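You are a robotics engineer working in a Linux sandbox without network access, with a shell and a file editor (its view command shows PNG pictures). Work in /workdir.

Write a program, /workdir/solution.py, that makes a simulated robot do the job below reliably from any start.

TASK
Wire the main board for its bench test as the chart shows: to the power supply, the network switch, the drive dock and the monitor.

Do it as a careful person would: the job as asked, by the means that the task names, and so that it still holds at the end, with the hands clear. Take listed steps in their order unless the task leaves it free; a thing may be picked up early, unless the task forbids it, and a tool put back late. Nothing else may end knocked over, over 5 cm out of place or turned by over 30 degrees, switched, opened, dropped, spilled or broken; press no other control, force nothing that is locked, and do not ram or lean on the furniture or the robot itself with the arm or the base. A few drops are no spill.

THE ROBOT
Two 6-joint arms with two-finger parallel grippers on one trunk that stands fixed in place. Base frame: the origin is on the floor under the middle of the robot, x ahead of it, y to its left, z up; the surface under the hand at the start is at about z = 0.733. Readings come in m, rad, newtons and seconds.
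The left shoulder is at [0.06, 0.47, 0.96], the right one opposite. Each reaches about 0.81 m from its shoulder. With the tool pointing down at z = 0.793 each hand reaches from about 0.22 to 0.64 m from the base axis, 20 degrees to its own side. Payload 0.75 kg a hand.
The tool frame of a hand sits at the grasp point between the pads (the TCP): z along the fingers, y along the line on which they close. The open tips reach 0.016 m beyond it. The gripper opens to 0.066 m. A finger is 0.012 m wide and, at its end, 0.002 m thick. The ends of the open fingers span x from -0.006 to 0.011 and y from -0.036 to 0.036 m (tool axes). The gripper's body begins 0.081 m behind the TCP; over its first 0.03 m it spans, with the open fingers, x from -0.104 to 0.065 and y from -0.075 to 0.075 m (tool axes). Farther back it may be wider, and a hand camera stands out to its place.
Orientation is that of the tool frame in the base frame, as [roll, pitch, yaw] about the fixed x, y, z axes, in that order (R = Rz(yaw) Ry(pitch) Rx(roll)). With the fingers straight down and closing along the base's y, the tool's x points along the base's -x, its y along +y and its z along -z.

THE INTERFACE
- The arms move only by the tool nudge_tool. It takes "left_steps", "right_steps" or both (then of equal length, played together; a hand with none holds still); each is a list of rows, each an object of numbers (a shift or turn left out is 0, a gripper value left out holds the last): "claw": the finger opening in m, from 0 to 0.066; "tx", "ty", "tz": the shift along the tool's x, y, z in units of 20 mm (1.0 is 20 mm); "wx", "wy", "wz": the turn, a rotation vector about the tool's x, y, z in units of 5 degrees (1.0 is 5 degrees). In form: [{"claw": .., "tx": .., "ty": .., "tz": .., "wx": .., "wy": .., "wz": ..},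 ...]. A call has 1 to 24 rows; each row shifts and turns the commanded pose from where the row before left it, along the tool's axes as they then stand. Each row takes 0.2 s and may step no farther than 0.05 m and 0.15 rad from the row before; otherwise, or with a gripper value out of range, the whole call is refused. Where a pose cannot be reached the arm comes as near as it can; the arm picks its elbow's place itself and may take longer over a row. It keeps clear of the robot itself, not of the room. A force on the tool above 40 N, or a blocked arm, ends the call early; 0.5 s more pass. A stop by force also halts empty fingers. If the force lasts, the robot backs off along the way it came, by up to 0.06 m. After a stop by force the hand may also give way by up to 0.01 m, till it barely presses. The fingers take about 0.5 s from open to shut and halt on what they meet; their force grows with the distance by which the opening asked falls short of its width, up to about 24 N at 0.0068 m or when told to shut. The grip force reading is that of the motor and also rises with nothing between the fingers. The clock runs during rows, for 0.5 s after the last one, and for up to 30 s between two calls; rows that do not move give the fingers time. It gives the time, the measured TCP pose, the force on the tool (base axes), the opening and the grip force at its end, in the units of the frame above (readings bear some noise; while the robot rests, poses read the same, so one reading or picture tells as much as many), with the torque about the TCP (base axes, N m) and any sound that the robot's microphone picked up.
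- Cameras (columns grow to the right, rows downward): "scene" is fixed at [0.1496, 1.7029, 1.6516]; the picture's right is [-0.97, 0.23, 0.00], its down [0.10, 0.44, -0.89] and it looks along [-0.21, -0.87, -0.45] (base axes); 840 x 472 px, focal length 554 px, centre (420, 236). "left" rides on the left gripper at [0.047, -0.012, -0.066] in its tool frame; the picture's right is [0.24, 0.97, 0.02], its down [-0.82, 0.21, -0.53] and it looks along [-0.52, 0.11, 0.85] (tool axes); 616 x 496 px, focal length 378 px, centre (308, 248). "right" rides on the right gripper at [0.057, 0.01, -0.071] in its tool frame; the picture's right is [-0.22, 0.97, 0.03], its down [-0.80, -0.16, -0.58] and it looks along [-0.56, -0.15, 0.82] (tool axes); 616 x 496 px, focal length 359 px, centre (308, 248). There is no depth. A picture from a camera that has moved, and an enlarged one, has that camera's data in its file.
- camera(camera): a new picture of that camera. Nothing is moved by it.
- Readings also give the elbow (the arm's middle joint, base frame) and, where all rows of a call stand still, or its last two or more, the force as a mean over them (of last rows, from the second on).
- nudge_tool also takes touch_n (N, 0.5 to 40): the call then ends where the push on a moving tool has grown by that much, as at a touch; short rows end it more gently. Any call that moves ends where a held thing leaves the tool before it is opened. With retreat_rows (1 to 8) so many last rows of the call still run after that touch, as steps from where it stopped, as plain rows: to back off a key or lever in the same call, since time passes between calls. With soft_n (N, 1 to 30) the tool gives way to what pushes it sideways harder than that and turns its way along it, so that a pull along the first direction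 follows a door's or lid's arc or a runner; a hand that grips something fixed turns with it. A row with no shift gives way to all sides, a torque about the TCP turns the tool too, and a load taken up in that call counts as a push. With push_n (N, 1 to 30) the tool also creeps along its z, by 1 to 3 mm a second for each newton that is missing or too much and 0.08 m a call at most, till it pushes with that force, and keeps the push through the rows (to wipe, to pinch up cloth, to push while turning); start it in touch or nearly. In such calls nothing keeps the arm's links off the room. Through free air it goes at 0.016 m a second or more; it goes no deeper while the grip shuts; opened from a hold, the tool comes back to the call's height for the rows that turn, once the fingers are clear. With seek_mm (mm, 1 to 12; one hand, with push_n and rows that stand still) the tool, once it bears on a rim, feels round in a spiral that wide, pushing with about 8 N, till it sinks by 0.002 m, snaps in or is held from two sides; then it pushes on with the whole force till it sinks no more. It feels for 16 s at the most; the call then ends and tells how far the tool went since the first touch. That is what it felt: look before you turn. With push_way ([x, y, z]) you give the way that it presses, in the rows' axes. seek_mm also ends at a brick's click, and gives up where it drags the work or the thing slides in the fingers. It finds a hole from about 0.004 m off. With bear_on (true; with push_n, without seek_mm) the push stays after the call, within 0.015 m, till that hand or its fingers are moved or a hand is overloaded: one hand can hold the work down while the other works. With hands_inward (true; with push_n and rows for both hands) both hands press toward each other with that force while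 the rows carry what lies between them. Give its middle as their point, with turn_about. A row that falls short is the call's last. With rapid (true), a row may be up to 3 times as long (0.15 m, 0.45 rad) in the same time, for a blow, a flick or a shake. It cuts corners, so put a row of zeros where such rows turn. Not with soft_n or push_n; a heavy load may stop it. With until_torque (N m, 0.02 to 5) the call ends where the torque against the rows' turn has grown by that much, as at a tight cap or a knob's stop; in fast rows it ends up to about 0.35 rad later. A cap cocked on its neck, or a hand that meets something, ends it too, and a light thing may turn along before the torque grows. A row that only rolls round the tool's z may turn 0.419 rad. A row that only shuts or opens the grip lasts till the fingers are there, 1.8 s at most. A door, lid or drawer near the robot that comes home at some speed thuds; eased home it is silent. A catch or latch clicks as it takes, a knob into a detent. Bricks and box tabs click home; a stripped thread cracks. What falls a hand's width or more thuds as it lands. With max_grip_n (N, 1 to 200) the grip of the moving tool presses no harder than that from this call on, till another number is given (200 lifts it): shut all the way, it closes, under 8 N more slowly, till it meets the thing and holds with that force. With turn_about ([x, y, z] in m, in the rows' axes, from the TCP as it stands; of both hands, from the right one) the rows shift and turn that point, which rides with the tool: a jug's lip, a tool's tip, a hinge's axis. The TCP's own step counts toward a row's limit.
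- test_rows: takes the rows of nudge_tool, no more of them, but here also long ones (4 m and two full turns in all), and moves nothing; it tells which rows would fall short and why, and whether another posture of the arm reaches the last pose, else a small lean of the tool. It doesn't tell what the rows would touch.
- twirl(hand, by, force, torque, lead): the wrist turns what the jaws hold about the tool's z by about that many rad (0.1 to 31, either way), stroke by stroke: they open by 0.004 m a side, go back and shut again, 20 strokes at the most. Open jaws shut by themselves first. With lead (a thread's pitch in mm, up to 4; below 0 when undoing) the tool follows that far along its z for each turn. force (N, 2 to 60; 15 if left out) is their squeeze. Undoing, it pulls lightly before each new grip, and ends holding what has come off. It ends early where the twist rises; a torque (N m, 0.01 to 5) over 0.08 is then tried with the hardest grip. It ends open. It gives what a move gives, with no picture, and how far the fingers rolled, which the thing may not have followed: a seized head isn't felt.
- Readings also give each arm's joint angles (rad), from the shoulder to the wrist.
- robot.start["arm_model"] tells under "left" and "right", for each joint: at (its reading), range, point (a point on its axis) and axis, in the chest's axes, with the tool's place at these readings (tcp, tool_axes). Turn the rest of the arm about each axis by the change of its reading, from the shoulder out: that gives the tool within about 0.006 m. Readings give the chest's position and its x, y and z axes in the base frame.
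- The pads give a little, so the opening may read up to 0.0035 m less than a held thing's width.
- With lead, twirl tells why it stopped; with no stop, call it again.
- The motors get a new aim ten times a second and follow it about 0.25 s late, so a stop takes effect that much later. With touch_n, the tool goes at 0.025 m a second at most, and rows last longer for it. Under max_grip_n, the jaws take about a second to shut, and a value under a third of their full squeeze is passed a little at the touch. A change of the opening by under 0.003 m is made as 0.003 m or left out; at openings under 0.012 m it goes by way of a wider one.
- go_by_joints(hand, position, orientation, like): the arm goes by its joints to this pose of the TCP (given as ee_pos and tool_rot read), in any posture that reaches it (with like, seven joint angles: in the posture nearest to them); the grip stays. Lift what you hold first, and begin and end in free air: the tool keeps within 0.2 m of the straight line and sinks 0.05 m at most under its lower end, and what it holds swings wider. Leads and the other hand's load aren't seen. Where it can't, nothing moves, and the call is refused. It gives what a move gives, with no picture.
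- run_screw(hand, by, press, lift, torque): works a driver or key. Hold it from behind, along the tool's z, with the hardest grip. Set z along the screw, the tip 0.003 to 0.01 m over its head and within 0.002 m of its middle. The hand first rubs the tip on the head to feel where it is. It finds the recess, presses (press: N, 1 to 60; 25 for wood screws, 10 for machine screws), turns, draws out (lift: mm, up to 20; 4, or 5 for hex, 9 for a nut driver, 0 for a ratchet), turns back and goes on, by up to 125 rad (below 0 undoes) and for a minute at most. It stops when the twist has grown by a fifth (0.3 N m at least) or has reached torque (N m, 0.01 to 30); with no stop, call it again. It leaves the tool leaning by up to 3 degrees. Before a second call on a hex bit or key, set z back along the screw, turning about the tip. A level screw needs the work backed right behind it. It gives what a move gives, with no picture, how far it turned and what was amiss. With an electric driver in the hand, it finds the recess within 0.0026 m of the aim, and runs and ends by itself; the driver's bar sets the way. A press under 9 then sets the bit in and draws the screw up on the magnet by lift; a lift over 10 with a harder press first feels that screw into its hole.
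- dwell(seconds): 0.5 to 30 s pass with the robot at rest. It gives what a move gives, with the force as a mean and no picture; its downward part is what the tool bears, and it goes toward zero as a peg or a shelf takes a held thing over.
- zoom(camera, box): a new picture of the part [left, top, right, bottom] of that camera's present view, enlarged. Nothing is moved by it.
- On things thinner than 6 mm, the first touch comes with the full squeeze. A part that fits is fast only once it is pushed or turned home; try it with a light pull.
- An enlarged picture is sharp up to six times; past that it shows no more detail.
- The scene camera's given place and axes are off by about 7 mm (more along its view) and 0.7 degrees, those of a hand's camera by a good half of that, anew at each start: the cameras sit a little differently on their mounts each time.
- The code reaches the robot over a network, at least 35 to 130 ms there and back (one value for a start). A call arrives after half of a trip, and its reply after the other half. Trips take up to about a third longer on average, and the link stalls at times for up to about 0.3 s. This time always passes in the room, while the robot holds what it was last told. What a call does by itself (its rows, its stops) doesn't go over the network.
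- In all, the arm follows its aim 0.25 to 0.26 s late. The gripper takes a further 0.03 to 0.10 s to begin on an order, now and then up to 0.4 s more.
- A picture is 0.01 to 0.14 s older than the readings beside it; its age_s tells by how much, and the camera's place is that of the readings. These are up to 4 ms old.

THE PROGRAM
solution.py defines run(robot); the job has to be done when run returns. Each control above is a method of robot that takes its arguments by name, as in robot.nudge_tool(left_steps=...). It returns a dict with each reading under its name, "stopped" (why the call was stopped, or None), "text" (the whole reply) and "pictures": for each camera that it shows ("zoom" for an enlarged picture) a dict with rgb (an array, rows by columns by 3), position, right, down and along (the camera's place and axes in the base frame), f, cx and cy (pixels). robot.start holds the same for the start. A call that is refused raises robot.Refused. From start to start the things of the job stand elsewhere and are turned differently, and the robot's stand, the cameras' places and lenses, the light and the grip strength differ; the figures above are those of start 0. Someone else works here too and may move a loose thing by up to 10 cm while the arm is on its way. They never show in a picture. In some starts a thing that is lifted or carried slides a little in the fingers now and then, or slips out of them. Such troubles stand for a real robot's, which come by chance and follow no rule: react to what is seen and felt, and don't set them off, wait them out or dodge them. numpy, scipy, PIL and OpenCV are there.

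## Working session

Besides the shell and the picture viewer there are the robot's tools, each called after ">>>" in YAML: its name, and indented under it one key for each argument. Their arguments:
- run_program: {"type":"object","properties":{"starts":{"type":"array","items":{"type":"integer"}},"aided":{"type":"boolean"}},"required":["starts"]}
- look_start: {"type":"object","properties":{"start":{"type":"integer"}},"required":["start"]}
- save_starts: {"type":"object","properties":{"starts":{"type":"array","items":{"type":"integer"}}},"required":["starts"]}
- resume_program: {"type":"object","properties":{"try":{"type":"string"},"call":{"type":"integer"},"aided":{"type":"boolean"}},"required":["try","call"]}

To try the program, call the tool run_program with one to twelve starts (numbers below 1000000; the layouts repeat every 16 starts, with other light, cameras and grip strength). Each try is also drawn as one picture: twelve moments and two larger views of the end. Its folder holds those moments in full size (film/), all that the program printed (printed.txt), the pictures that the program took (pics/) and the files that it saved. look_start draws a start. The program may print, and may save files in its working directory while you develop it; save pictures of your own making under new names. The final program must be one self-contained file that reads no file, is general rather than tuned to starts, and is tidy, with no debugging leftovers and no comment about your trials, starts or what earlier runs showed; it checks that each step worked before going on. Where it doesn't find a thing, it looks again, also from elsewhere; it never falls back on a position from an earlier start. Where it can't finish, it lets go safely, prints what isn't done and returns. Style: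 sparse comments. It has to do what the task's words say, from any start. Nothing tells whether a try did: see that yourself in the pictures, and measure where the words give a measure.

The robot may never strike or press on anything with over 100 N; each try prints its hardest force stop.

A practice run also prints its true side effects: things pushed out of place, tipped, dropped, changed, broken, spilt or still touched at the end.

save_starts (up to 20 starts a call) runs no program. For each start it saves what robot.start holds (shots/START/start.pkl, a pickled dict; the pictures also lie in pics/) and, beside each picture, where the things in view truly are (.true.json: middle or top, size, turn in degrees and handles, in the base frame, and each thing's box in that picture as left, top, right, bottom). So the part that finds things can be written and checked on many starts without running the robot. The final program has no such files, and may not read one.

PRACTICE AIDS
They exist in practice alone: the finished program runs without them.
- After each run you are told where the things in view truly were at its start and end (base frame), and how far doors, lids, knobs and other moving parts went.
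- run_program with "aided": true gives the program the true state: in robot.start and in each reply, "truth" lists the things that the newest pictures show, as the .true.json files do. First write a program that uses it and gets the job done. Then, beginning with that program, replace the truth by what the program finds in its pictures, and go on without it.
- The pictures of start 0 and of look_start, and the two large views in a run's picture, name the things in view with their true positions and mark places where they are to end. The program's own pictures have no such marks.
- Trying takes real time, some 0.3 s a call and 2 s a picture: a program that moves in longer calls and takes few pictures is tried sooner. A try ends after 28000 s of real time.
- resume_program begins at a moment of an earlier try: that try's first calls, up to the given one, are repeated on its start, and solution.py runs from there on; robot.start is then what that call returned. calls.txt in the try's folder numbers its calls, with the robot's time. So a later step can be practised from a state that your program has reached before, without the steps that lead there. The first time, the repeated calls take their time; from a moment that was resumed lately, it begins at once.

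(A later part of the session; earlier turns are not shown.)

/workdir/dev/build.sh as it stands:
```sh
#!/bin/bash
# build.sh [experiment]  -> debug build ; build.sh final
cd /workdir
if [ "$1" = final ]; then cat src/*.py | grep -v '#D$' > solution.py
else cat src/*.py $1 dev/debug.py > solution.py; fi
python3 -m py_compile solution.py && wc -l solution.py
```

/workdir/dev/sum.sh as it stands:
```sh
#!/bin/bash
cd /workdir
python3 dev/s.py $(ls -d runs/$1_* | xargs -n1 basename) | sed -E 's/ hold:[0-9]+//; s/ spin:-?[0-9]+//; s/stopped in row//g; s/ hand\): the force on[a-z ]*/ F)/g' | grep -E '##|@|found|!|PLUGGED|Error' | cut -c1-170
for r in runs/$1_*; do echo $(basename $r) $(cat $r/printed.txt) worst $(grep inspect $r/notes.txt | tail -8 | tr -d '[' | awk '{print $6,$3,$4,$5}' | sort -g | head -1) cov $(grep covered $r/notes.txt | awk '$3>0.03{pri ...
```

>>> run_program:
  starts: [20,116,95,2012,2013,2014,2015,2017,2020,2023,2024,2026]

```text
start 20: the program ran to its end; ended at 1236 s after 1367 calls; force stops 0; side effects: none; picture: runs/042_start20/film.png
truly, at the start (base frame, m): red lead middle [0.322, 0.199, 0.746]; red plug middle [0.448, 0.246, 0.75], turned -91.0 degrees; red plug middle [0.43, 0.168, 0.75], turned -73.0 degrees; yellow lead middle [0.314, -0.029, 0.746]; yellow plug middle [0.398, 0.067, 0.75], turned -61.0 degrees; yellow plug middle [0.44, -0.011, 0.751], turned -59.0 degrees; blue lead middle [0.358, -0.055, 0.747]; blue plug middle [0.487, -0.105, 0.749], turned -127.0 degrees; blue plug middle [0.4, -0.167, 0.749], turned -135.0 degrees; white lead middle [0.363, -0.338, 0.746]; white plug middle [0.458, -0.244, 0.75], turned -65.0 degrees; white plug middle [0.474, -0.319, 0.75], turned -56.0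 degrees; test monitor middle [0.588, -0.434, 0.843], turned -88.0 degrees; drive dock middle [0.599, -0.296, 0.804], turned -92.0 degrees; network switch middle [0.59, 0.114, 0.78], turned -87.0 degrees; bench power supply middle [0.54, 0.279, 0.807], turned -38.0 degrees
truly, at the end (base frame, m): red lead middle [0.401, 0.082, 0.764]; red plug middle [0.476, 0.23, 0.787], turned -54.0 degrees; red plug middle [0.531, -0.015, 0.787], turned -92.0 degrees; yellow lead middle [0.426, 0.002, 0.764]; yellow plug middle [0.534, 0.116, 0.787], turned -90.0 degrees; yellow plug middle [0.533, -0.07, 0.787], turned -89.0 degrees; blue lead middle [0.427, -0.179, 0.765]; blue plug middle [0.53, -0.124, 0.787], turned -91.0 degrees; blue plug middle [0.529, -0.296, 0.787], turned -91.0 degrees; white lead middle [0.426, -0.304, 0.765]; white plug middle [0.53, -0.179, 0.788], turned -90.0 degrees; white plug middle [0.528, -0.431, 0.787], turned -91.0 degrees; bench power supply middle [0.537, 0.272, 0.807], turned -56.0 degrees; green memory card middle [0.507, 0.564, 0.756], turned -90.0 degrees; test monitor middle [0.606, -0.432, 0.843], turned -90.0 degrees; clock coin cell middle [0.571, 0.488, 0.756], turned -90.0 degrees

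start 116: the program ran to its end; ended at 1147 s after 1239 calls; force stops 1, the hardest at 40 N; side effects: none; picture: runs/042_start116/film.png
truly, at the start (base frame, m): red lead middle [0.322, 0.199, 0.746]; red plug middle [0.448, 0.246, 0.75], turned -91.0 degrees; red plug middle [0.43, 0.168, 0.75], turned -73.0 degrees; yellow lead middle [0.314, -0.029, 0.746]; yellow plug middle [0.398, 0.067, 0.75], turned -61.0 degrees; yellow plug middle [0.44, -0.011, 0.751], turned -59.0 degrees; blue lead middle [0.358, -0.055, 0.747]; blue plug middle [0.487, -0.105, 0.749], turned -127.0 degrees; blue plug middle [0.4, -0.167, 0.749], turned -135.0 degrees; white lead middle [0.363, -0.338, 0.746]; white plug middle [0.458, -0.244, 0.75], turned -65.0 degrees; white plug middle [0.474, -0.319, 0.75], turned -56.0 degrees; network switch middle [0.59, 0.114, 0.78], turned -87.0 degrees; bench power supply middle [0.54, 0.279, 0.807], turned -38.0 degrees; main board test rig middle [0.607, -0.097, 0.771], turned -89.0 degrees; drive dock middle [0.599, -0.296, 0.804], turned -92.0 degrees
truly, at the end (base frame, m): red lead middle [0.401, 0.08, 0.764]; red plug middle [0.475, 0.229, 0.787], turned -54.0 degrees; red plug middle [0.531, -0.014, 0.787], turned -91.0 degrees; yellow lead middle [0.427, -0.002, 0.764]; yellow plug middle [0.534, 0.115, 0.787], turned -89.0 degrees; yellow plug middle [0.533, -0.069, 0.787], turned -89.0 degrees; blue lead middle [0.422, -0.183, 0.769]; blue plug middle [0.53, -0.123, 0.787], turned -91.0 degrees; blue plug middle [0.528, -0.296, 0.787], turned -91.0 degrees; white lead middle [0.426, -0.304, 0.764]; white plug middle [0.53, -0.178, 0.787], turned -90.0 degrees; white plug middle [0.528,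 -0.432, 0.787], turned -91.0 degrees; bench power supply middle [0.535, 0.273, 0.807], turned -55.0 degrees; test monitor middle [0.606, -0.433, 0.843], turned -90.0 degrees; clock coin cell middle [0.571, 0.488, 0.756], turned -90.0 degrees; drive dock middle [0.607, -0.297, 0.804], turned -90.0 degrees

start 95: the program ran to its end; ended at 1208 s after 1312 calls; force stops 0; side effects: none; picture: runs/042_start95/film.png
truly, at the start (base frame, m): red lead middle [0.331, 0.204, 0.74]; red plug middle [0.401, 0.31, 0.743], turned -54.0 degrees; red plug middle [0.453, 0.237, 0.743], turned -54.0 degrees; yellow lead middle [0.353, 0.175, 0.742]; yellow plug middle [0.449, 0.112, 0.744], turned -153.0 degrees; yellow plug middle [0.422, 0.079, 0.744], turned -118.0 degrees; blue lead middle [0.382, -0.033, 0.74]; blue plug middle [0.497, -0.01, 0.743], turned -145.0 degrees; blue plug middle [0.461, -0.168, 0.743], turned -133.0 degrees; white lead middle [0.31, -0.322, 0.739]; white plug middle [0.372, -0.195, 0.743], turned -64.0 degrees; white plug middle [0.45, -0.334, 0.743], turned -63.0 degrees; network switch middle [0.567, 0.269, 0.773], turned -82.0 degrees; main board test rig middle [0.585, 0.044, 0.764], turned -68.0 degrees; drive dock middle [0.617, -0.168, 0.797], turned -91.0 degrees; bench power supply middle [0.535, 0.414, 0.8], turned -73.0 degrees
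truly, at the end (base frame, m): red lead middle [0.404, 0.255, 0.756]; red plug middle [0.462, 0.424, 0.78], turned -87.0 degrees; red plug middle [0.506, 0.102, 0.78], turned -78.0 degrees; yellow lead middle [0.41, 0.146, 0.757]; yellow plug middle [0.517, 0.265, 0.78], turned -83.0 degrees; yellow plug middle [0.521, 0.05, 0.78], turned -78.0 degrees; blue lead middle [0.441, -0.124, 0.761]; blue plug middle [0.533, -0.003, 0.78], turned -76.0 degrees; blue plug middle [0.565, -0.183, 0.78], turned -84.0 degrees; white lead middle [0.463, -0.208, 0.763]; white plug middle [0.547, -0.056, 0.78], turned -75.0 degrees; white plug middle [0.58, -0.324, 0.78], turned -84.0 degrees; bench power supply middle [0.536, 0.425, 0.8], turned -90.0 degrees; wireless card middle [0.457, 0.579, 0.75], turned -91.0 degrees; clock coin cell middle [0.514, 0.595, 0.75], turned -84.0 degrees; network switch middle [0.593, 0.273, 0.773], turned -84.0 degrees

start 2012: the program ran to its end; ended at 791 s after 896 calls; force stops 0; side effects: none; picture: runs/042_start2012/film.png
truly, at the start (base frame, m): red lead middle [0.298, 0.13, 0.742]; red plug middle [0.372, 0.186, 0.745], turned -83.0 degrees; red plug middle [0.436, 0.155, 0.745], turned -54.0 degrees; yellow lead middle [0.331, 0.087, 0.744]; yellow plug middle [0.431, 0.025, 0.746], turned -150.0 degrees; yellow plug middle [0.373, -0.032, 0.746], turned -156.0 degrees; blue lead middle [0.325, -0.227, 0.742]; blue plug middle [0.405, -0.14, 0.745], turned -53.0 degrees; blue plug middle [0.421, -0.168, 0.745], turned -47.0 degrees; white lead middle [0.319, -0.376, 0.742]; white plug middle [0.438, -0.292, 0.745], turned -68.0 degrees; white plug middle [0.424, -0.402, 0.745], turned -69.0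 degrees; drive dock middle [0.601, -0.26, 0.797], turned -77.0 degrees; test monitor middle [0.618, -0.396, 0.835], turned -86.0 degrees; network switch middle [0.567, 0.126, 0.774], turned -93.0 degrees; main board test rig middle [0.57, -0.066, 0.765], turned -92.0 degrees
truly, at the end (base frame, m): red lead middle [0.403, 0.141, 0.763]; red plug middle [0.474, 0.302, 0.781], turned -78.0 degrees; red plug middle [0.517, 0.002, 0.781], turned -88.0 degrees; yellow lead middle [0.404, 0.024, 0.757]; yellow plug middle [0.51, 0.118, 0.781], turned -86.0 degrees; yellow plug middle [0.523, -0.051, 0.781], turned -88.0 degrees; blue lead middle [0.419, -0.188, 0.758]; blue plug middle [0.525, -0.104, 0.781], turned -86.0 degrees; blue plug middle [0.538, -0.259, 0.781], turned -86.0 degrees; white lead middle [0.436, -0.287, 0.759]; white plug middle [0.53, -0.156, 0.781], turned -85.0 degrees; white plug middle [0.549, -0.401, 0.781], turned -86.0 degrees; wireless card middle [0.443, 0.508, 0.752], turned -86.0 degrees; bench power supply middle [0.544, 0.315, 0.8], turned -80.0 degrees; green memory card middle [0.437, 0.588, 0.751], turned -86.0 degrees; clock coin cell middle [0.508, 0.518, 0.752], turned -86.0 degrees

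start 2013: the program ran to its end; ended at 787 s after 842 calls; force stops 0; side effects: none; picture: runs/042_start2013/film.png
truly, at the start (base frame, m): red lead middle [0.358, 0.144, 0.747]; red plug middle [0.448, 0.234, 0.751], turned -73.0 degrees; red plug middle [0.5, 0.08, 0.751], turned -96.0 degrees; yellow lead middle [0.376, -0.01, 0.747]; yellow plug middle [0.524, 0.042, 0.751], turned -85.0 degrees; yellow plug middle [0.459, -0.102, 0.751], turned -104.0 degrees; blue lead middle [0.371, -0.271, 0.747]; blue plug middle [0.465, -0.146, 0.751], turned -49.0 degrees; blue plug middle [0.479, -0.284, 0.751], turned -52.0 degrees; white lead middle [0.347, -0.539, 0.739]; white plug middle [0.413, -0.43, 0.751], turned -55.0 degrees; white plug middle [0.456, -0.496, 0.752], turned -27.0 degrees; network switch middle [0.617, 0.102, 0.782], turned -92.0 degrees; bench power supply middle [0.622, 0.227, 0.809], turned -87.0 degrees; drive dock middle [0.633, -0.314, 0.806], turned -90.0 degrees; main board test rig middle [0.604, -0.115, 0.772], turned -95.0 degrees
truly, at the end (base frame, m): red lead middle [0.449, 0.092, 0.769]; red plug middle [0.55, 0.223, 0.789], turned -87.0 degrees; red plug middle [0.555, -0.035, 0.788], turned -92.0 degrees; yellow lead middle [0.443, 0.008, 0.765]; yellow plug middle [0.556, 0.101, 0.789], turned -89.0 degrees; yellow plug middle [0.557, -0.09, 0.789], turned -91.0 degrees; blue lead middle [0.442, -0.228, 0.765]; blue plug middle [0.555, -0.146, 0.789], turned -90.0 degrees; blue plug middle [0.556, -0.315, 0.788], turned -90.0 degrees; white lead middle [0.454, -0.327, 0.768]; white plug middle [0.555, -0.201, 0.789], turned -89.0 degrees; white plug middle [0.557, -0.462, 0.788],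 turned -90.0 degrees; green memory card middle [0.524, 0.545, 0.757], turned -90.0 degrees; clock coin cell middle [0.589, 0.47, 0.757], turned -90.0 degrees; test monitor middle [0.636, -0.462, 0.846], turned -90.0 degrees; green memory card middle [0.523, 0.645, 0.757], turned -90.0 degrees

start 2014: the program ran to its end; ended at 897 s after 1007 calls; force stops 1, the hardest at 40 N; side effects: none; picture: runs/042_start2014/film.png
truly, at the start (base frame, m): red lead middle [0.345, 0.315, 0.747]; red plug middle [0.457, 0.347, 0.75], turned -109.0 degrees; red plug middle [0.459, 0.225, 0.75], turned -102.0 degrees; yellow lead middle [0.356, -0.008, 0.747]; yellow plug middle [0.397, 0.128, 0.751], turned -35.0 degrees; yellow plug middle [0.492, 0.008, 0.751], turned -40.0 degrees; blue lead middle [0.316, -0.115, 0.749]; blue plug middle [0.387, -0.093, 0.751], turned -119.0 degrees; blue plug middle [0.467, -0.146, 0.75], turned -102.0 degrees; white lead middle [0.269, -0.228, 0.747]; white plug middle [0.394, -0.27, 0.75], turned -126.0 degrees; white plug middle [0.309, -0.352, 0.75], turned -146.0 degrees; network switch middle [0.558, 0.156, 0.78], turned -103.0 degrees; drive dock middle [0.567, -0.24, 0.804], turned -103.0 degrees; test monitor middle [0.547, -0.383, 0.842], turned -81.0 degrees; bench power supply middle [0.602, 0.301, 0.806], turned -93.0 degrees
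truly, at the end (base frame, m): red lead middle [0.424, 0.174, 0.769]; red plug middle [0.53, 0.302, 0.787], turned -89.0 degrees; red plug middle [0.521, 0.037, 0.787], turned -95.0 degrees; yellow lead middle [0.405, 0.088, 0.763]; yellow plug middle [0.512, 0.162, 0.787], turned -99.0 degrees; yellow plug middle [0.521, -0.018, 0.787], turned -93.0 degrees; blue lead middle [0.399, -0.153, 0.766]; blue plug middle [0.518, -0.071, 0.787], turned -92.0 degrees; blue plug middle [0.508, -0.237, 0.787], turned -98.0 degrees; white lead middle [0.404, -0.25, 0.768]; white plug middle [0.516, -0.124, 0.787], turned -92.0 degrees; white plug middle [0.496, -0.381, 0.787], turned -87.0 degrees; wireless card middle [0.499, 0.528, 0.757], turned -96.0 degrees; test monitor middle [0.573, -0.376, 0.842], turned -86.0 degrees; green memory card middle [0.508, 0.611, 0.757], turned -92.0 degrees; clock coin cell middle [0.571, 0.534, 0.757], turned -92.0 degrees

start 2015: the program ran to its end; ended at 1165 s after 1151 calls; force stops 2, the hardest at 40 N; side effects: none; picture: runs/042_start2015/film.png
truly, at the start (base frame, m): red lead middle [0.331, 0.204, 0.74]; red plug middle [0.401, 0.31, 0.743], turned -54.0 degrees; red plug middle [0.453, 0.237, 0.743], turned -54.0 degrees; yellow lead middle [0.353, 0.175, 0.742]; yellow plug middle [0.449, 0.112, 0.744], turned -153.0 degrees; yellow plug middle [0.422, 0.079, 0.744], turned -118.0 degrees; blue lead middle [0.382, -0.033, 0.74]; blue plug middle [0.497, -0.01, 0.743], turned -145.0 degrees; blue plug middle [0.461, -0.168, 0.743], turned -133.0 degrees; white lead middle [0.31, -0.323, 0.739]; white plug middle [0.372, -0.195, 0.743], turned -64.0 degrees; white plug middle [0.45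, -0.334, 0.743], turned -63.0 degrees; network switch middle [0.567, 0.268, 0.773], turned -82.0 degrees; main board test rig middle [0.585, 0.044, 0.764], turned -68.0 degrees; bench power supply middle [0.535, 0.414, 0.8], turned -73.0 degrees; drive dock middle [0.617, -0.169, 0.797], turned -91.0 degrees
truly, at the end (base frame, m): red lead middle [0.41, 0.273, 0.756]; red plug middle [0.459, 0.433, 0.78], turned -88.0 degrees; yellow lead middle [0.415, 0.155, 0.757]; yellow plug middle [0.517, 0.262, 0.78], turned -83.0 degrees; blue lead middle [0.447, -0.105, 0.756]; blue plug middle [0.565, -0.181, 0.78], turned -84.0 degrees; white lead middle [0.469, -0.191, 0.762]; white plug middle [0.548, -0.033, 0.78], turned -84.0 degrees; white plug middle [0.58, -0.323, 0.78], turned -84.0 degrees; bench power supply middle [0.533, 0.433, 0.8], turned -91.0 degrees; wireless card middle [0.457, 0.579, 0.75], turned -91.0 degrees; clock coin cell middle [0.514, 0.595, 0.75], turned -84.0 degrees; green memory card middle [0.441, 0.662, 0.749], turned -84.0 degrees; network switch middle [0.593, 0.271, 0.773], turned -84.0 degrees; square processor middle [0.507, 0.67, 0.75], turned -84.0 degrees; test monitor middle [0.658, -0.315, 0.836], turned -84.0 degrees

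start 2017: the program ran to its end; ended at 1024 s after 1135 calls; force stops 1, the hardest at 40 N; side effects: none; picture: runs/042_start2017/film.png
truly, at the start (base frame, m): red lead middle [0.274, 0.239, 0.735]; red plug middle [0.382, 0.298, 0.741], turned -80.0 degrees; red plug middle [0.399, 0.21, 0.741], turned -86.0 degrees; yellow lead middle [0.334, 0.068, 0.739]; yellow plug middle [0.479, 0.12, 0.741], turned -80.0 degrees; yellow plug middle [0.42, 0.012, 0.741], turned -84.0 degrees; blue lead middle [0.282, -0.053, 0.737]; blue plug middle [0.382, -0.047, 0.74], turned -119.0 degrees; blue plug middle [0.402, -0.116, 0.74], turned -91.0 degrees; white lead middle [0.325, -0.256, 0.737]; white plug middle [0.455, -0.277, 0.741], turned -122.0 degrees; white plug middle [0.397, -0.351, 0.741], turned -102.0 degrees; drive dock middle [0.585, -0.263, 0.793], turned -96.0 degrees; main board test rig middle [0.582, -0.062, 0.761], turned -100.0 degrees; test monitor middle [0.557, -0.396, 0.831], turned -97.0 degrees; network switch middle [0.608, 0.134, 0.77], turned -107.0 degrees
truly, at the end (base frame, m): red lead middle [0.466, 0.186, 0.758]; red plug middle [0.563, 0.313, 0.777], turned -120.0 degrees; red plug middle [0.545, 0.02, 0.777], turned -99.0 degrees; yellow lead middle [0.437, 0.067, 0.754]; yellow plug middle [0.559, 0.128, 0.777], turned -96.0 degrees; yellow plug middle [0.541, -0.033, 0.777], turned -98.0 degrees; blue lead middle [0.413, -0.154, 0.755]; blue plug middle [0.533, -0.085, 0.777], turned -95.0 degrees; white lead middle [0.412, -0.249, 0.753]; white plug middle [0.5, -0.39, 0.777], turned -96.0 degrees; test monitor middle [0.575, -0.399, 0.831], turned -96.0 degrees; wireless card middle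 [0.566, 0.524, 0.748], turned -96.0 degrees; drive dock middle [0.59, -0.264, 0.793], turned -96.0 degrees; green memory card middle [0.575, 0.603, 0.747], turned -96.0 degrees; bench power supply middle [0.623, 0.275, 0.796], turned -123.0 degrees; clock coin cell middle [0.631, 0.522, 0.747], turned -96.0 degrees

start 2020: the program ran to its end; ended at 1070 s after 1171 calls; force stops 1, the hardest at 40 N; side effects: none; picture: runs/042_start2020/film.png
truly, at the start (base frame, m): red lead middle [0.322, 0.199, 0.746]; red plug middle [0.448, 0.246, 0.75], turned -91.0 degrees; red plug middle [0.43, 0.168, 0.75], turned -73.0 degrees; yellow lead middle [0.314, -0.029, 0.746]; yellow plug middle [0.398, 0.067, 0.75], turned -61.0 degrees; yellow plug middle [0.44, -0.011, 0.751], turned -59.0 degrees; blue lead middle [0.358, -0.055, 0.747]; blue plug middle [0.487, -0.105, 0.749], turned -127.0 degrees; blue plug middle [0.4, -0.167, 0.749], turned -135.0 degrees; white lead middle [0.363, -0.338, 0.746]; white plug middle [0.458, -0.244, 0.75], turned -65.0 degrees; white plug middle [0.474, -0.319, 0.75], turned -56.0 degrees; network switch middle [0.59, 0.114, 0.78], turned -87.0 degrees; bench power supply middle [0.54, 0.279, 0.807], turned -38.0 degrees; main board test rig middle [0.607, -0.097, 0.771], turned -89.0 degrees; drive dock middle [0.599, -0.296, 0.804], turned -92.0 degrees
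truly, at the end (base frame, m): red lead middle [0.403, 0.076, 0.764]; red plug middle [0.481, 0.222, 0.787], turned -54.0 degrees; red plug middle [0.531, -0.015, 0.787], turned -92.0 degrees; yellow lead middle [0.427, -0.003, 0.765]; yellow plug middle [0.534, 0.113, 0.787], turned -89.0 degrees; yellow plug middle [0.532, -0.07, 0.787], turned -88.0 degrees; blue lead middle [0.422, -0.184, 0.769]; blue plug middle [0.53, -0.124, 0.787], turned -92.0 degrees; blue plug middle [0.529, -0.295, 0.787], turned -91.0 degrees; white lead middle [0.426, -0.303, 0.765]; white plug middle [0.53, -0.179, 0.788], turned -91.0 degrees; white plug middle [0.528, -0.431, 0.787], turned -92.0 degrees; bench power supply middle [0.542, 0.266, 0.807], turned -55.0 degrees; test monitor middle [0.606, -0.432, 0.843], turned -90.0 degrees; drive dock middle [0.608, -0.296, 0.804], turned -90.0 degrees

start 2023: the program ran to its end; ended at 1104 s after 1180 calls; force stops 0; side effects: none; picture: runs/042_start2023/film.png
truly, at the start (base frame, m): red lead middle [0.268, 0.197, 0.729]; red plug middle [0.391, 0.221, 0.734], turned -100.0 degrees; red plug middle [0.376, 0.133, 0.734], turned -99.0 degrees; yellow lead middle [0.381, 0.261, 0.731]; yellow plug middle [0.484, 0.197, 0.734], turned -158.0 degrees; yellow plug middle [0.435, 0.158, 0.734], turned -153.0 degrees; blue lead middle [0.303, -0.092, 0.73]; blue plug middle [0.414, -0.122, 0.733], turned -125.0 degrees; blue plug middle [0.378, -0.203, 0.733], turned -131.0 degrees; white lead middle [0.356, -0.294, 0.73]; white plug middle [0.493, -0.299, 0.734], turned -117.0 degrees; white plug middle [0.439, -0.358, 0.734], turned -94.0 degrees; drive dock middle [0.556, -0.17, 0.786], turned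 -93.0 degrees; network switch middle [0.593, 0.225, 0.763], turned -82.0 degrees; main board test rig middle [0.601, 0.009, 0.754], turned -95.0 degrees; test monitor middle [0.601, -0.335, 0.824], turned -92.0 degrees
truly, at the end (base frame, m): red lead middle [0.438, 0.225, 0.746]; red plug middle [0.529, 0.371, 0.769], turned -79.0 degrees; yellow lead middle [0.437, 0.119, 0.751]; yellow plug middle [0.545, 0.23, 0.77], turned -89.0 degrees; blue lead middle [0.411, -0.089, 0.746]; blue plug middle [0.506, -0.174, 0.77], turned -91.0 degrees; white lead middle [0.433, -0.198, 0.753]; white plug middle [0.538, -0.068, 0.77], turned -91.0 degrees; white plug middle [0.531, -0.333, 0.77], turned -92.0 degrees; bench power supply middle [0.599, 0.383, 0.789], turned -80.0 degrees; wireless card middle [0.522, 0.583, 0.741], turned -92.0 degrees; test monitor middle [0.606, -0.335, 0.824], turned -92.0 degrees; green memory card middle [0.525, 0.663, 0.74], turned -92.0 degrees; clock coin cell middle [0.588, 0.586, 0.74], turned -92.0 degrees; drive dock middle [0.582, -0.176, 0.786], turned -91.0 degrees; network switch middle [0.619, 0.233, 0.763], turned -88.0 degrees

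start 2024: the program ran to its end; ended at 1004 s after 1185 calls; force stops 0; side effects: none; picture: runs/042_start2024/film.png
truly, at the start (base frame, m): red lead middle [0.303, 0.374, 0.74]; red plug middle [0.422, 0.441, 0.744], turned -73.0 degrees; red plug middle [0.413, 0.324, 0.744], turned -103.0 degrees; yellow lead middle [0.375, 0.204, 0.74]; yellow plug middle [0.47, 0.283, 0.744], turned -65.0 degrees; yellow plug middle [0.508, 0.177, 0.744], turned -88.0 degrees; blue lead middle [0.363, 0.028, 0.74]; blue plug middle [0.507, -0.003, 0.743], turned -128.0 degrees; blue plug middle [0.422, -0.052, 0.743], turned -103.0 degrees; white lead middle [0.422, -0.245, 0.74]; white plug middle [0.421, -0.101, 0.744], turned -26.0 degrees; white plug middle [0.537, -0.185, 0.744], turned -26.0 degrees; drive dock middle [0.663, -0.056, 0.797], turned -85.0 degrees; main board test rig middle [0.608, 0.129, 0.764], turned -79.0 degrees; network switch middle [0.581, 0.325, 0.773], turned -74.0 degrees; test monitor middle [0.677, -0.209, 0.835], turned -84.0 degrees
truly, at the end (base frame, m): red lead middle [0.411, 0.335, 0.76]; red plug middle [0.495, 0.502, 0.78], turned -79.0 degrees; red plug middle [0.499, 0.186, 0.78], turned -77.0 degrees; yellow lead middle [0.413, 0.22, 0.756]; yellow plug middle [0.532, 0.323, 0.78], turned -77.0 degrees; yellow plug middle [0.515, 0.135, 0.78], turned -77.0 degrees; blue lead middle [0.451, -0.028, 0.757]; blue plug middle [0.528, 0.082, 0.78], turned -73.0 degrees; blue plug middle [0.59, -0.066, 0.78], turned -83.0 degrees; white lead middle [0.474, -0.115, 0.758]; white plug middle [0.542, 0.032, 0.78], turned -76.0 degrees; bench power supply middle [0.566, 0.512, 0.799], turned -83.0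 degrees; network switch middle [0.605, 0.339, 0.773], turned -78.0 degrees; wireless card middle [0.475, 0.689, 0.75], turned -84.0 degrees; clock coin cell middle [0.539, 0.701, 0.75], turned -84.0 degrees

start 2026: the program ran to its end; ended at 908 s after 987 calls; force stops 1, the hardest at 40 N; side effects: none; picture: runs/042_start2026/film.png
truly, at the start (base frame, m): red lead middle [0.301, 0.283, 0.749]; red plug middle [0.444, 0.283, 0.753], turned -102.0 degrees; red plug middle [0.376, 0.197, 0.753], turned -109.0 degrees; yellow lead middle [0.291, 0.015, 0.75]; yellow plug middle [0.401, 0.066, 0.754], turned -105.0 degrees; yellow plug middle [0.416, -0.058, 0.754], turned -83.0 degrees; blue lead middle [0.339, -0.17, 0.749]; blue plug middle [0.444, -0.097, 0.753], turned -69.0 degrees; blue plug middle [0.465, -0.207, 0.753], turned -90.0 degrees; white lead middle [0.347, -0.33, 0.749]; white plug middle [0.458, -0.274, 0.753], turned -88.0 degrees; white plug middle [0.46, -0.341, 0.753], turned -66.0 degrees; network switch middle [0.592, 0.166, 0.783], turned -114.0 degrees; drive dock middle [0.568, -0.251, 0.807], turned -94.0 degrees; main board test rig middle [0.577, -0.06, 0.774], turned -100.0 degrees; test monitor middle [0.576, -0.401, 0.845], turned -94.0 degrees
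truly, at the end (base frame, m): red lead middle [0.438, 0.195, 0.775]; red plug middle [0.497, 0.367, 0.79], turned -95.0 degrees; red plug middle [0.531, 0.023, 0.79], turned -97.0 degrees; yellow lead middle [0.422, 0.073, 0.766]; yellow plug middle [0.541, 0.145, 0.79], turned -94.0 degrees; yellow plug middle [0.529, -0.032, 0.79], turned -94.0 degrees; blue lead middle [0.406, -0.157, 0.766]; blue plug middle [0.524, -0.085, 0.79], turned -94.0 degrees; white lead middle [0.409, -0.261, 0.769]; white plug middle [0.52, -0.138, 0.79], turned -94.0 degrees; white plug middle [0.503, -0.395, 0.79], turned -94.0 degrees; bench power supply middle [0.569, 0.359, 0.809], turned -98.0 degrees; wireless card middle [0.532, 0.519, 0.76], turned -94.0 degrees; test monitor middle [0.58, -0.401, 0.845], turned -94.0 degrees; green memory card middle [0.537, 0.599, 0.759], turned -94.0 degrees; clock coin cell middle [0.597, 0.52, 0.76], turned -94.0 degrees
```

```bash
cd /workdir && dev/sum.sh 042 | tail -12; python3 dev/sup.py 042; for r in runs/042_*; do echo $(basename $r) snaps $(grep -c "heard: snap" $r/notes.txt) $(grep -h -E "SETBACK|thud|pop|hold lost|passed its limit|REFUSED" $r/notes.txt | sed 's/stopped in row [0-9]* //; s/: the force on the tool passed its limit//' | cut -c1-58); done
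```

```text
042_start116 worst -0. board blue 0.86 cov draw
042_start20 worst -0.6 board red 0.95 cov 1162:0.09 1187:0.05 draw 1165
042_start2012 worst -0.5 board yellow 0.96 cov draw
042_start2013 worst -0.5 board white 1.00 cov draw
042_start2014 worst -0.6 board white 1.00 cov draw
042_start2015 worst -0.3 supply red 1.00 cov 946:0.13 draw 950
042_start2017 worst -0.5 board white 0.99 cov draw
042_start2020 worst -0.4 board blue 0.99 cov draw
042_start2023 worst -0.8 board blue 0.99 cov 367:0.04 draw 329
042_start2024 worst -1. board white 1.00 cov 675:0.17 969:0.13 draw 678 972
042_start2026 worst -0. board blue 0.91 cov draw
042_start95 worst -0.6 board red 0.97 cov 514:0.07 542:0.09 863:0.04 1073:0.13 1101:0.04 draw 517 545 1076
 1 042_start2017  h  -35 back out  -93 to rail   49 | end h   -7 out -123 to rail    7 F 9 steps  53 steered  40 hold 0
 4 042_start116   h   53 back out   12 to rail  102 | end h   -5 out  -18 to rail    7 F 20 steps  47 steered   0 hold 0
 4 042_start20    h   53 back out   13 to rail  103 | end h   -7 out  -17 to rail    8 F 16 steps  46 steered   0 hold 0
 4 042_start2020  h   53 back out   13 to rail  105 | end h   -3 out  -24 to rail    9 F 16 steps  39 steered   3 hold 0
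 7 042_start2023  h   29 back out  -16 to rail   40 | end h   -7 out  -22 to rail    9 F 14 steps  24 steered   3 hold 0
 8 042_start2024  h    3 back out  -20 to rail   76 | end h    1 out  -17 to rail   14 F 17 steps  33 steered   0 hold 0
10 042_start2026  h   12 back out    2 to rail   64 | end h  -17 out  -15 to rail    5 F 16 steps  24 steered   1 hold 0
12 042_start2012  h   12 back out  -39 to rail   46 | end h   -1 out  -32 to rail   -3 F 24 steps  31 steered   2 hold 0
13 042_start2013  h    3 back out  -67 to rail   18 | end h    3 out  -67 to rail   15 F 10 steps  10 steered   0 hold 0
14 042_start2014  h   -1 back out  -65 to rail    9 | end h    0 out  -64 to rail    7 F 17 steps  15 steered   0 hold 0
15 042_start2015  h   11 back out    2 to rail   48 | end h  -14 out  -12 to rail    7 F 15 steps  26 steered   5 hold 0
15 042_start95    h   11 back out    2 to rail   46 | end h   -8 out  -13 to rail    6 F 15 steps  29 steered   6 hold 0
042_start116 snaps 7 385 SETBACK the plug slipped out of the fingers 828 ! (right hand) at 40 N (the readings are from after
042_start20 snaps 8 364 SETBACK the plug slipped out of the fingers
042_start2012 snaps 8
042_start2013 snaps 7
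042_start2014 snaps 7 412 ! (left hand) at 40 N (the readings are from after t
042_start2015 snaps 7 427 ! hold lost 624 ! hold lost 769 SETBACK the socket is out of reach with the plug held 862 ! (left hand) at 40 N (the readings are from after t 1110 ! (right hand) at 40 N (the readings are from after
042_start2017 snaps 7 467 ! (left hand) at 40 N (the readings are from after t
042_start2020 snaps 7 867 ! (right hand) at 40 N (the readings are from after
042_start2023 snaps 8
042_start2024 snaps 8
042_start2026 snaps 7 680 ! (right hand) at 40 N (the readings are from after
042_start95 snaps 8 427 ! hold lost
```

```bash
cd /workdir && dev/build.sh final && wc solution.py && awk 'length>120' solution.py | cut -c1-80 | head; grep -n "note(\|#D\|traceback\|open(\|truth" solution.py | cut -c1-120 | head; python3 -m pyflakes solution.py 2>&1 | head
```

```text
2141 solution.py
  2141  14032 114072 solution.py
python3.13: No module named pyflakes
```

```bash
cd /workdir && python3 - <<'E'
import ast,re
s=open('solution.py').read()
t=ast.parse(s)
names=[]
for n in ast.walk(t):
    if isinstance(n,(ast.FunctionDef,ast.ClassDef)): names.append(n.name)
for n in t.body:
    if isinstance(n,ast.Assign):
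        for x in n.targets:
            for y in ast.walk(x):
                if isinstance(y,ast.Name): names.append(y.id)
    if isinstance(n,(ast.Import,ast.ImportFrom)):
        for a in n.names: names.append(a.asname or a.name)
for nm in names:
    if len(re.findall(r'\b'+re.escape(nm)+r'\b',s))<2: print('unused',nm)
E
grep -n "#" solution.py | cut -c1-140 | head -40; cp solution.py dev/final_043.py; rm -rf dev/src_043; cp -r src dev/src_043
```

```text
22:# Sizes are nominal, in mm; the actual scale is measured. Frames of panels and plugs: x points the way a
23:# plug goes in, y left, z up. A panel's origin is on its face, at socket height; a plug's at its shoulder.
34:# size is depth, width, height; each word is y, z, half width.
43:# The devices as boxes on the table: front, back, middle y, half width, height.
53:# ---------------------------------------------------------------- geometry
115:# ---------------------------------------------------------------- pictures
168:# ---------------------------------------------------------------- panels
277:# ---------------------------------------------------------------- plugs and fingers
279:# Weights on log R, G, B that rise on a plug, and how far below the plug's own value its edge lies.
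509:    # A lead that passes over a plug cuts it in two.
575:# ---------------------------------------------------------------- arms
577:COMPLIANCE = 1 / np.array([75.0, 250, 280, 60, 115, 40])  # rad per N m
578:LEASH = 0.048  # how far the waist may be led ahead of the tool before the arm counts as blocked
675:        self.errors = np.zeros(13)  # six joint offsets, shoulder sag, camera mount
676:        self.drag = np.zeros((2, 6))  # correction of the lag, for falling and rising joints
803:        if lens[0] < 0.165 and lens[2] < -0.1:  # the camera would meet the robot's base plate
840:# ---------------------------------------------------------------- what stands and lies on the bench
842:# Viewpoints of the left hand, mirrored for the right: x, y, z, heading, pitch.
1027:                # A strip of wall between a finger and a device can pass for a plug, but has dark all round it.
1042:# ---------------------------------------------------------------- the job
1049:SLIDING = (2, 0.7, 0.05, 0.1, 0.05, 0.5)  # slack of a plug that can only have moved lengthwise
1050:MOUTH = 3.2 * MM  # a tip that is in no deeper than this is not yet guided by its socket
1051:PIVOT = 0.11  # a device whose socket is moved sideways turns about a point this far behind it
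1091:        self.loose = {}  # where the plug for each socket was last seen lying
1092:        self.ajar = {}  # pose, against its socket, of a plug that sticks there but is not home
1093:        self.snapped = set()  # plugs that were heard to snap in
1094:        self.homes, self.trails = {}, {}  # where each device stood at first, and the way that it slid
1097:        self.unseen = 0.0  # how far the device being pushed has gone since it was last seen
1098:        self.rise = 0.0  # how far a pushing hand tends upward, which would work the plug out of the fingers
1101:    # ------------------------------------------------------------ moving about
1159:    # ------------------------------------------------------------ looking
1294:    # ------------------------------------------------------------ choosing
1338:            # The far end comes first if it needs all the lead's slack: it faces away or has to be swung outward.
1444:    # ------------------------------------------------------------ taking and laying down
1522:        if arm.width < 0.003:  # the lead is off the table, higher up between the fingers
1611:    # ------------------------------------------------------------ holding a device
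1676:    # ------------------------------------------------------------ plugging in
1821:            lift = np.clip(1.5 * (stuck - 1), 0, 6) * MM  # helps it over the edge of a mat
1944:    # ------------------------------------------------------------ the order of work
2086:# The printed words of PANELS side by side, as a PNG of 4 px a mm.
```

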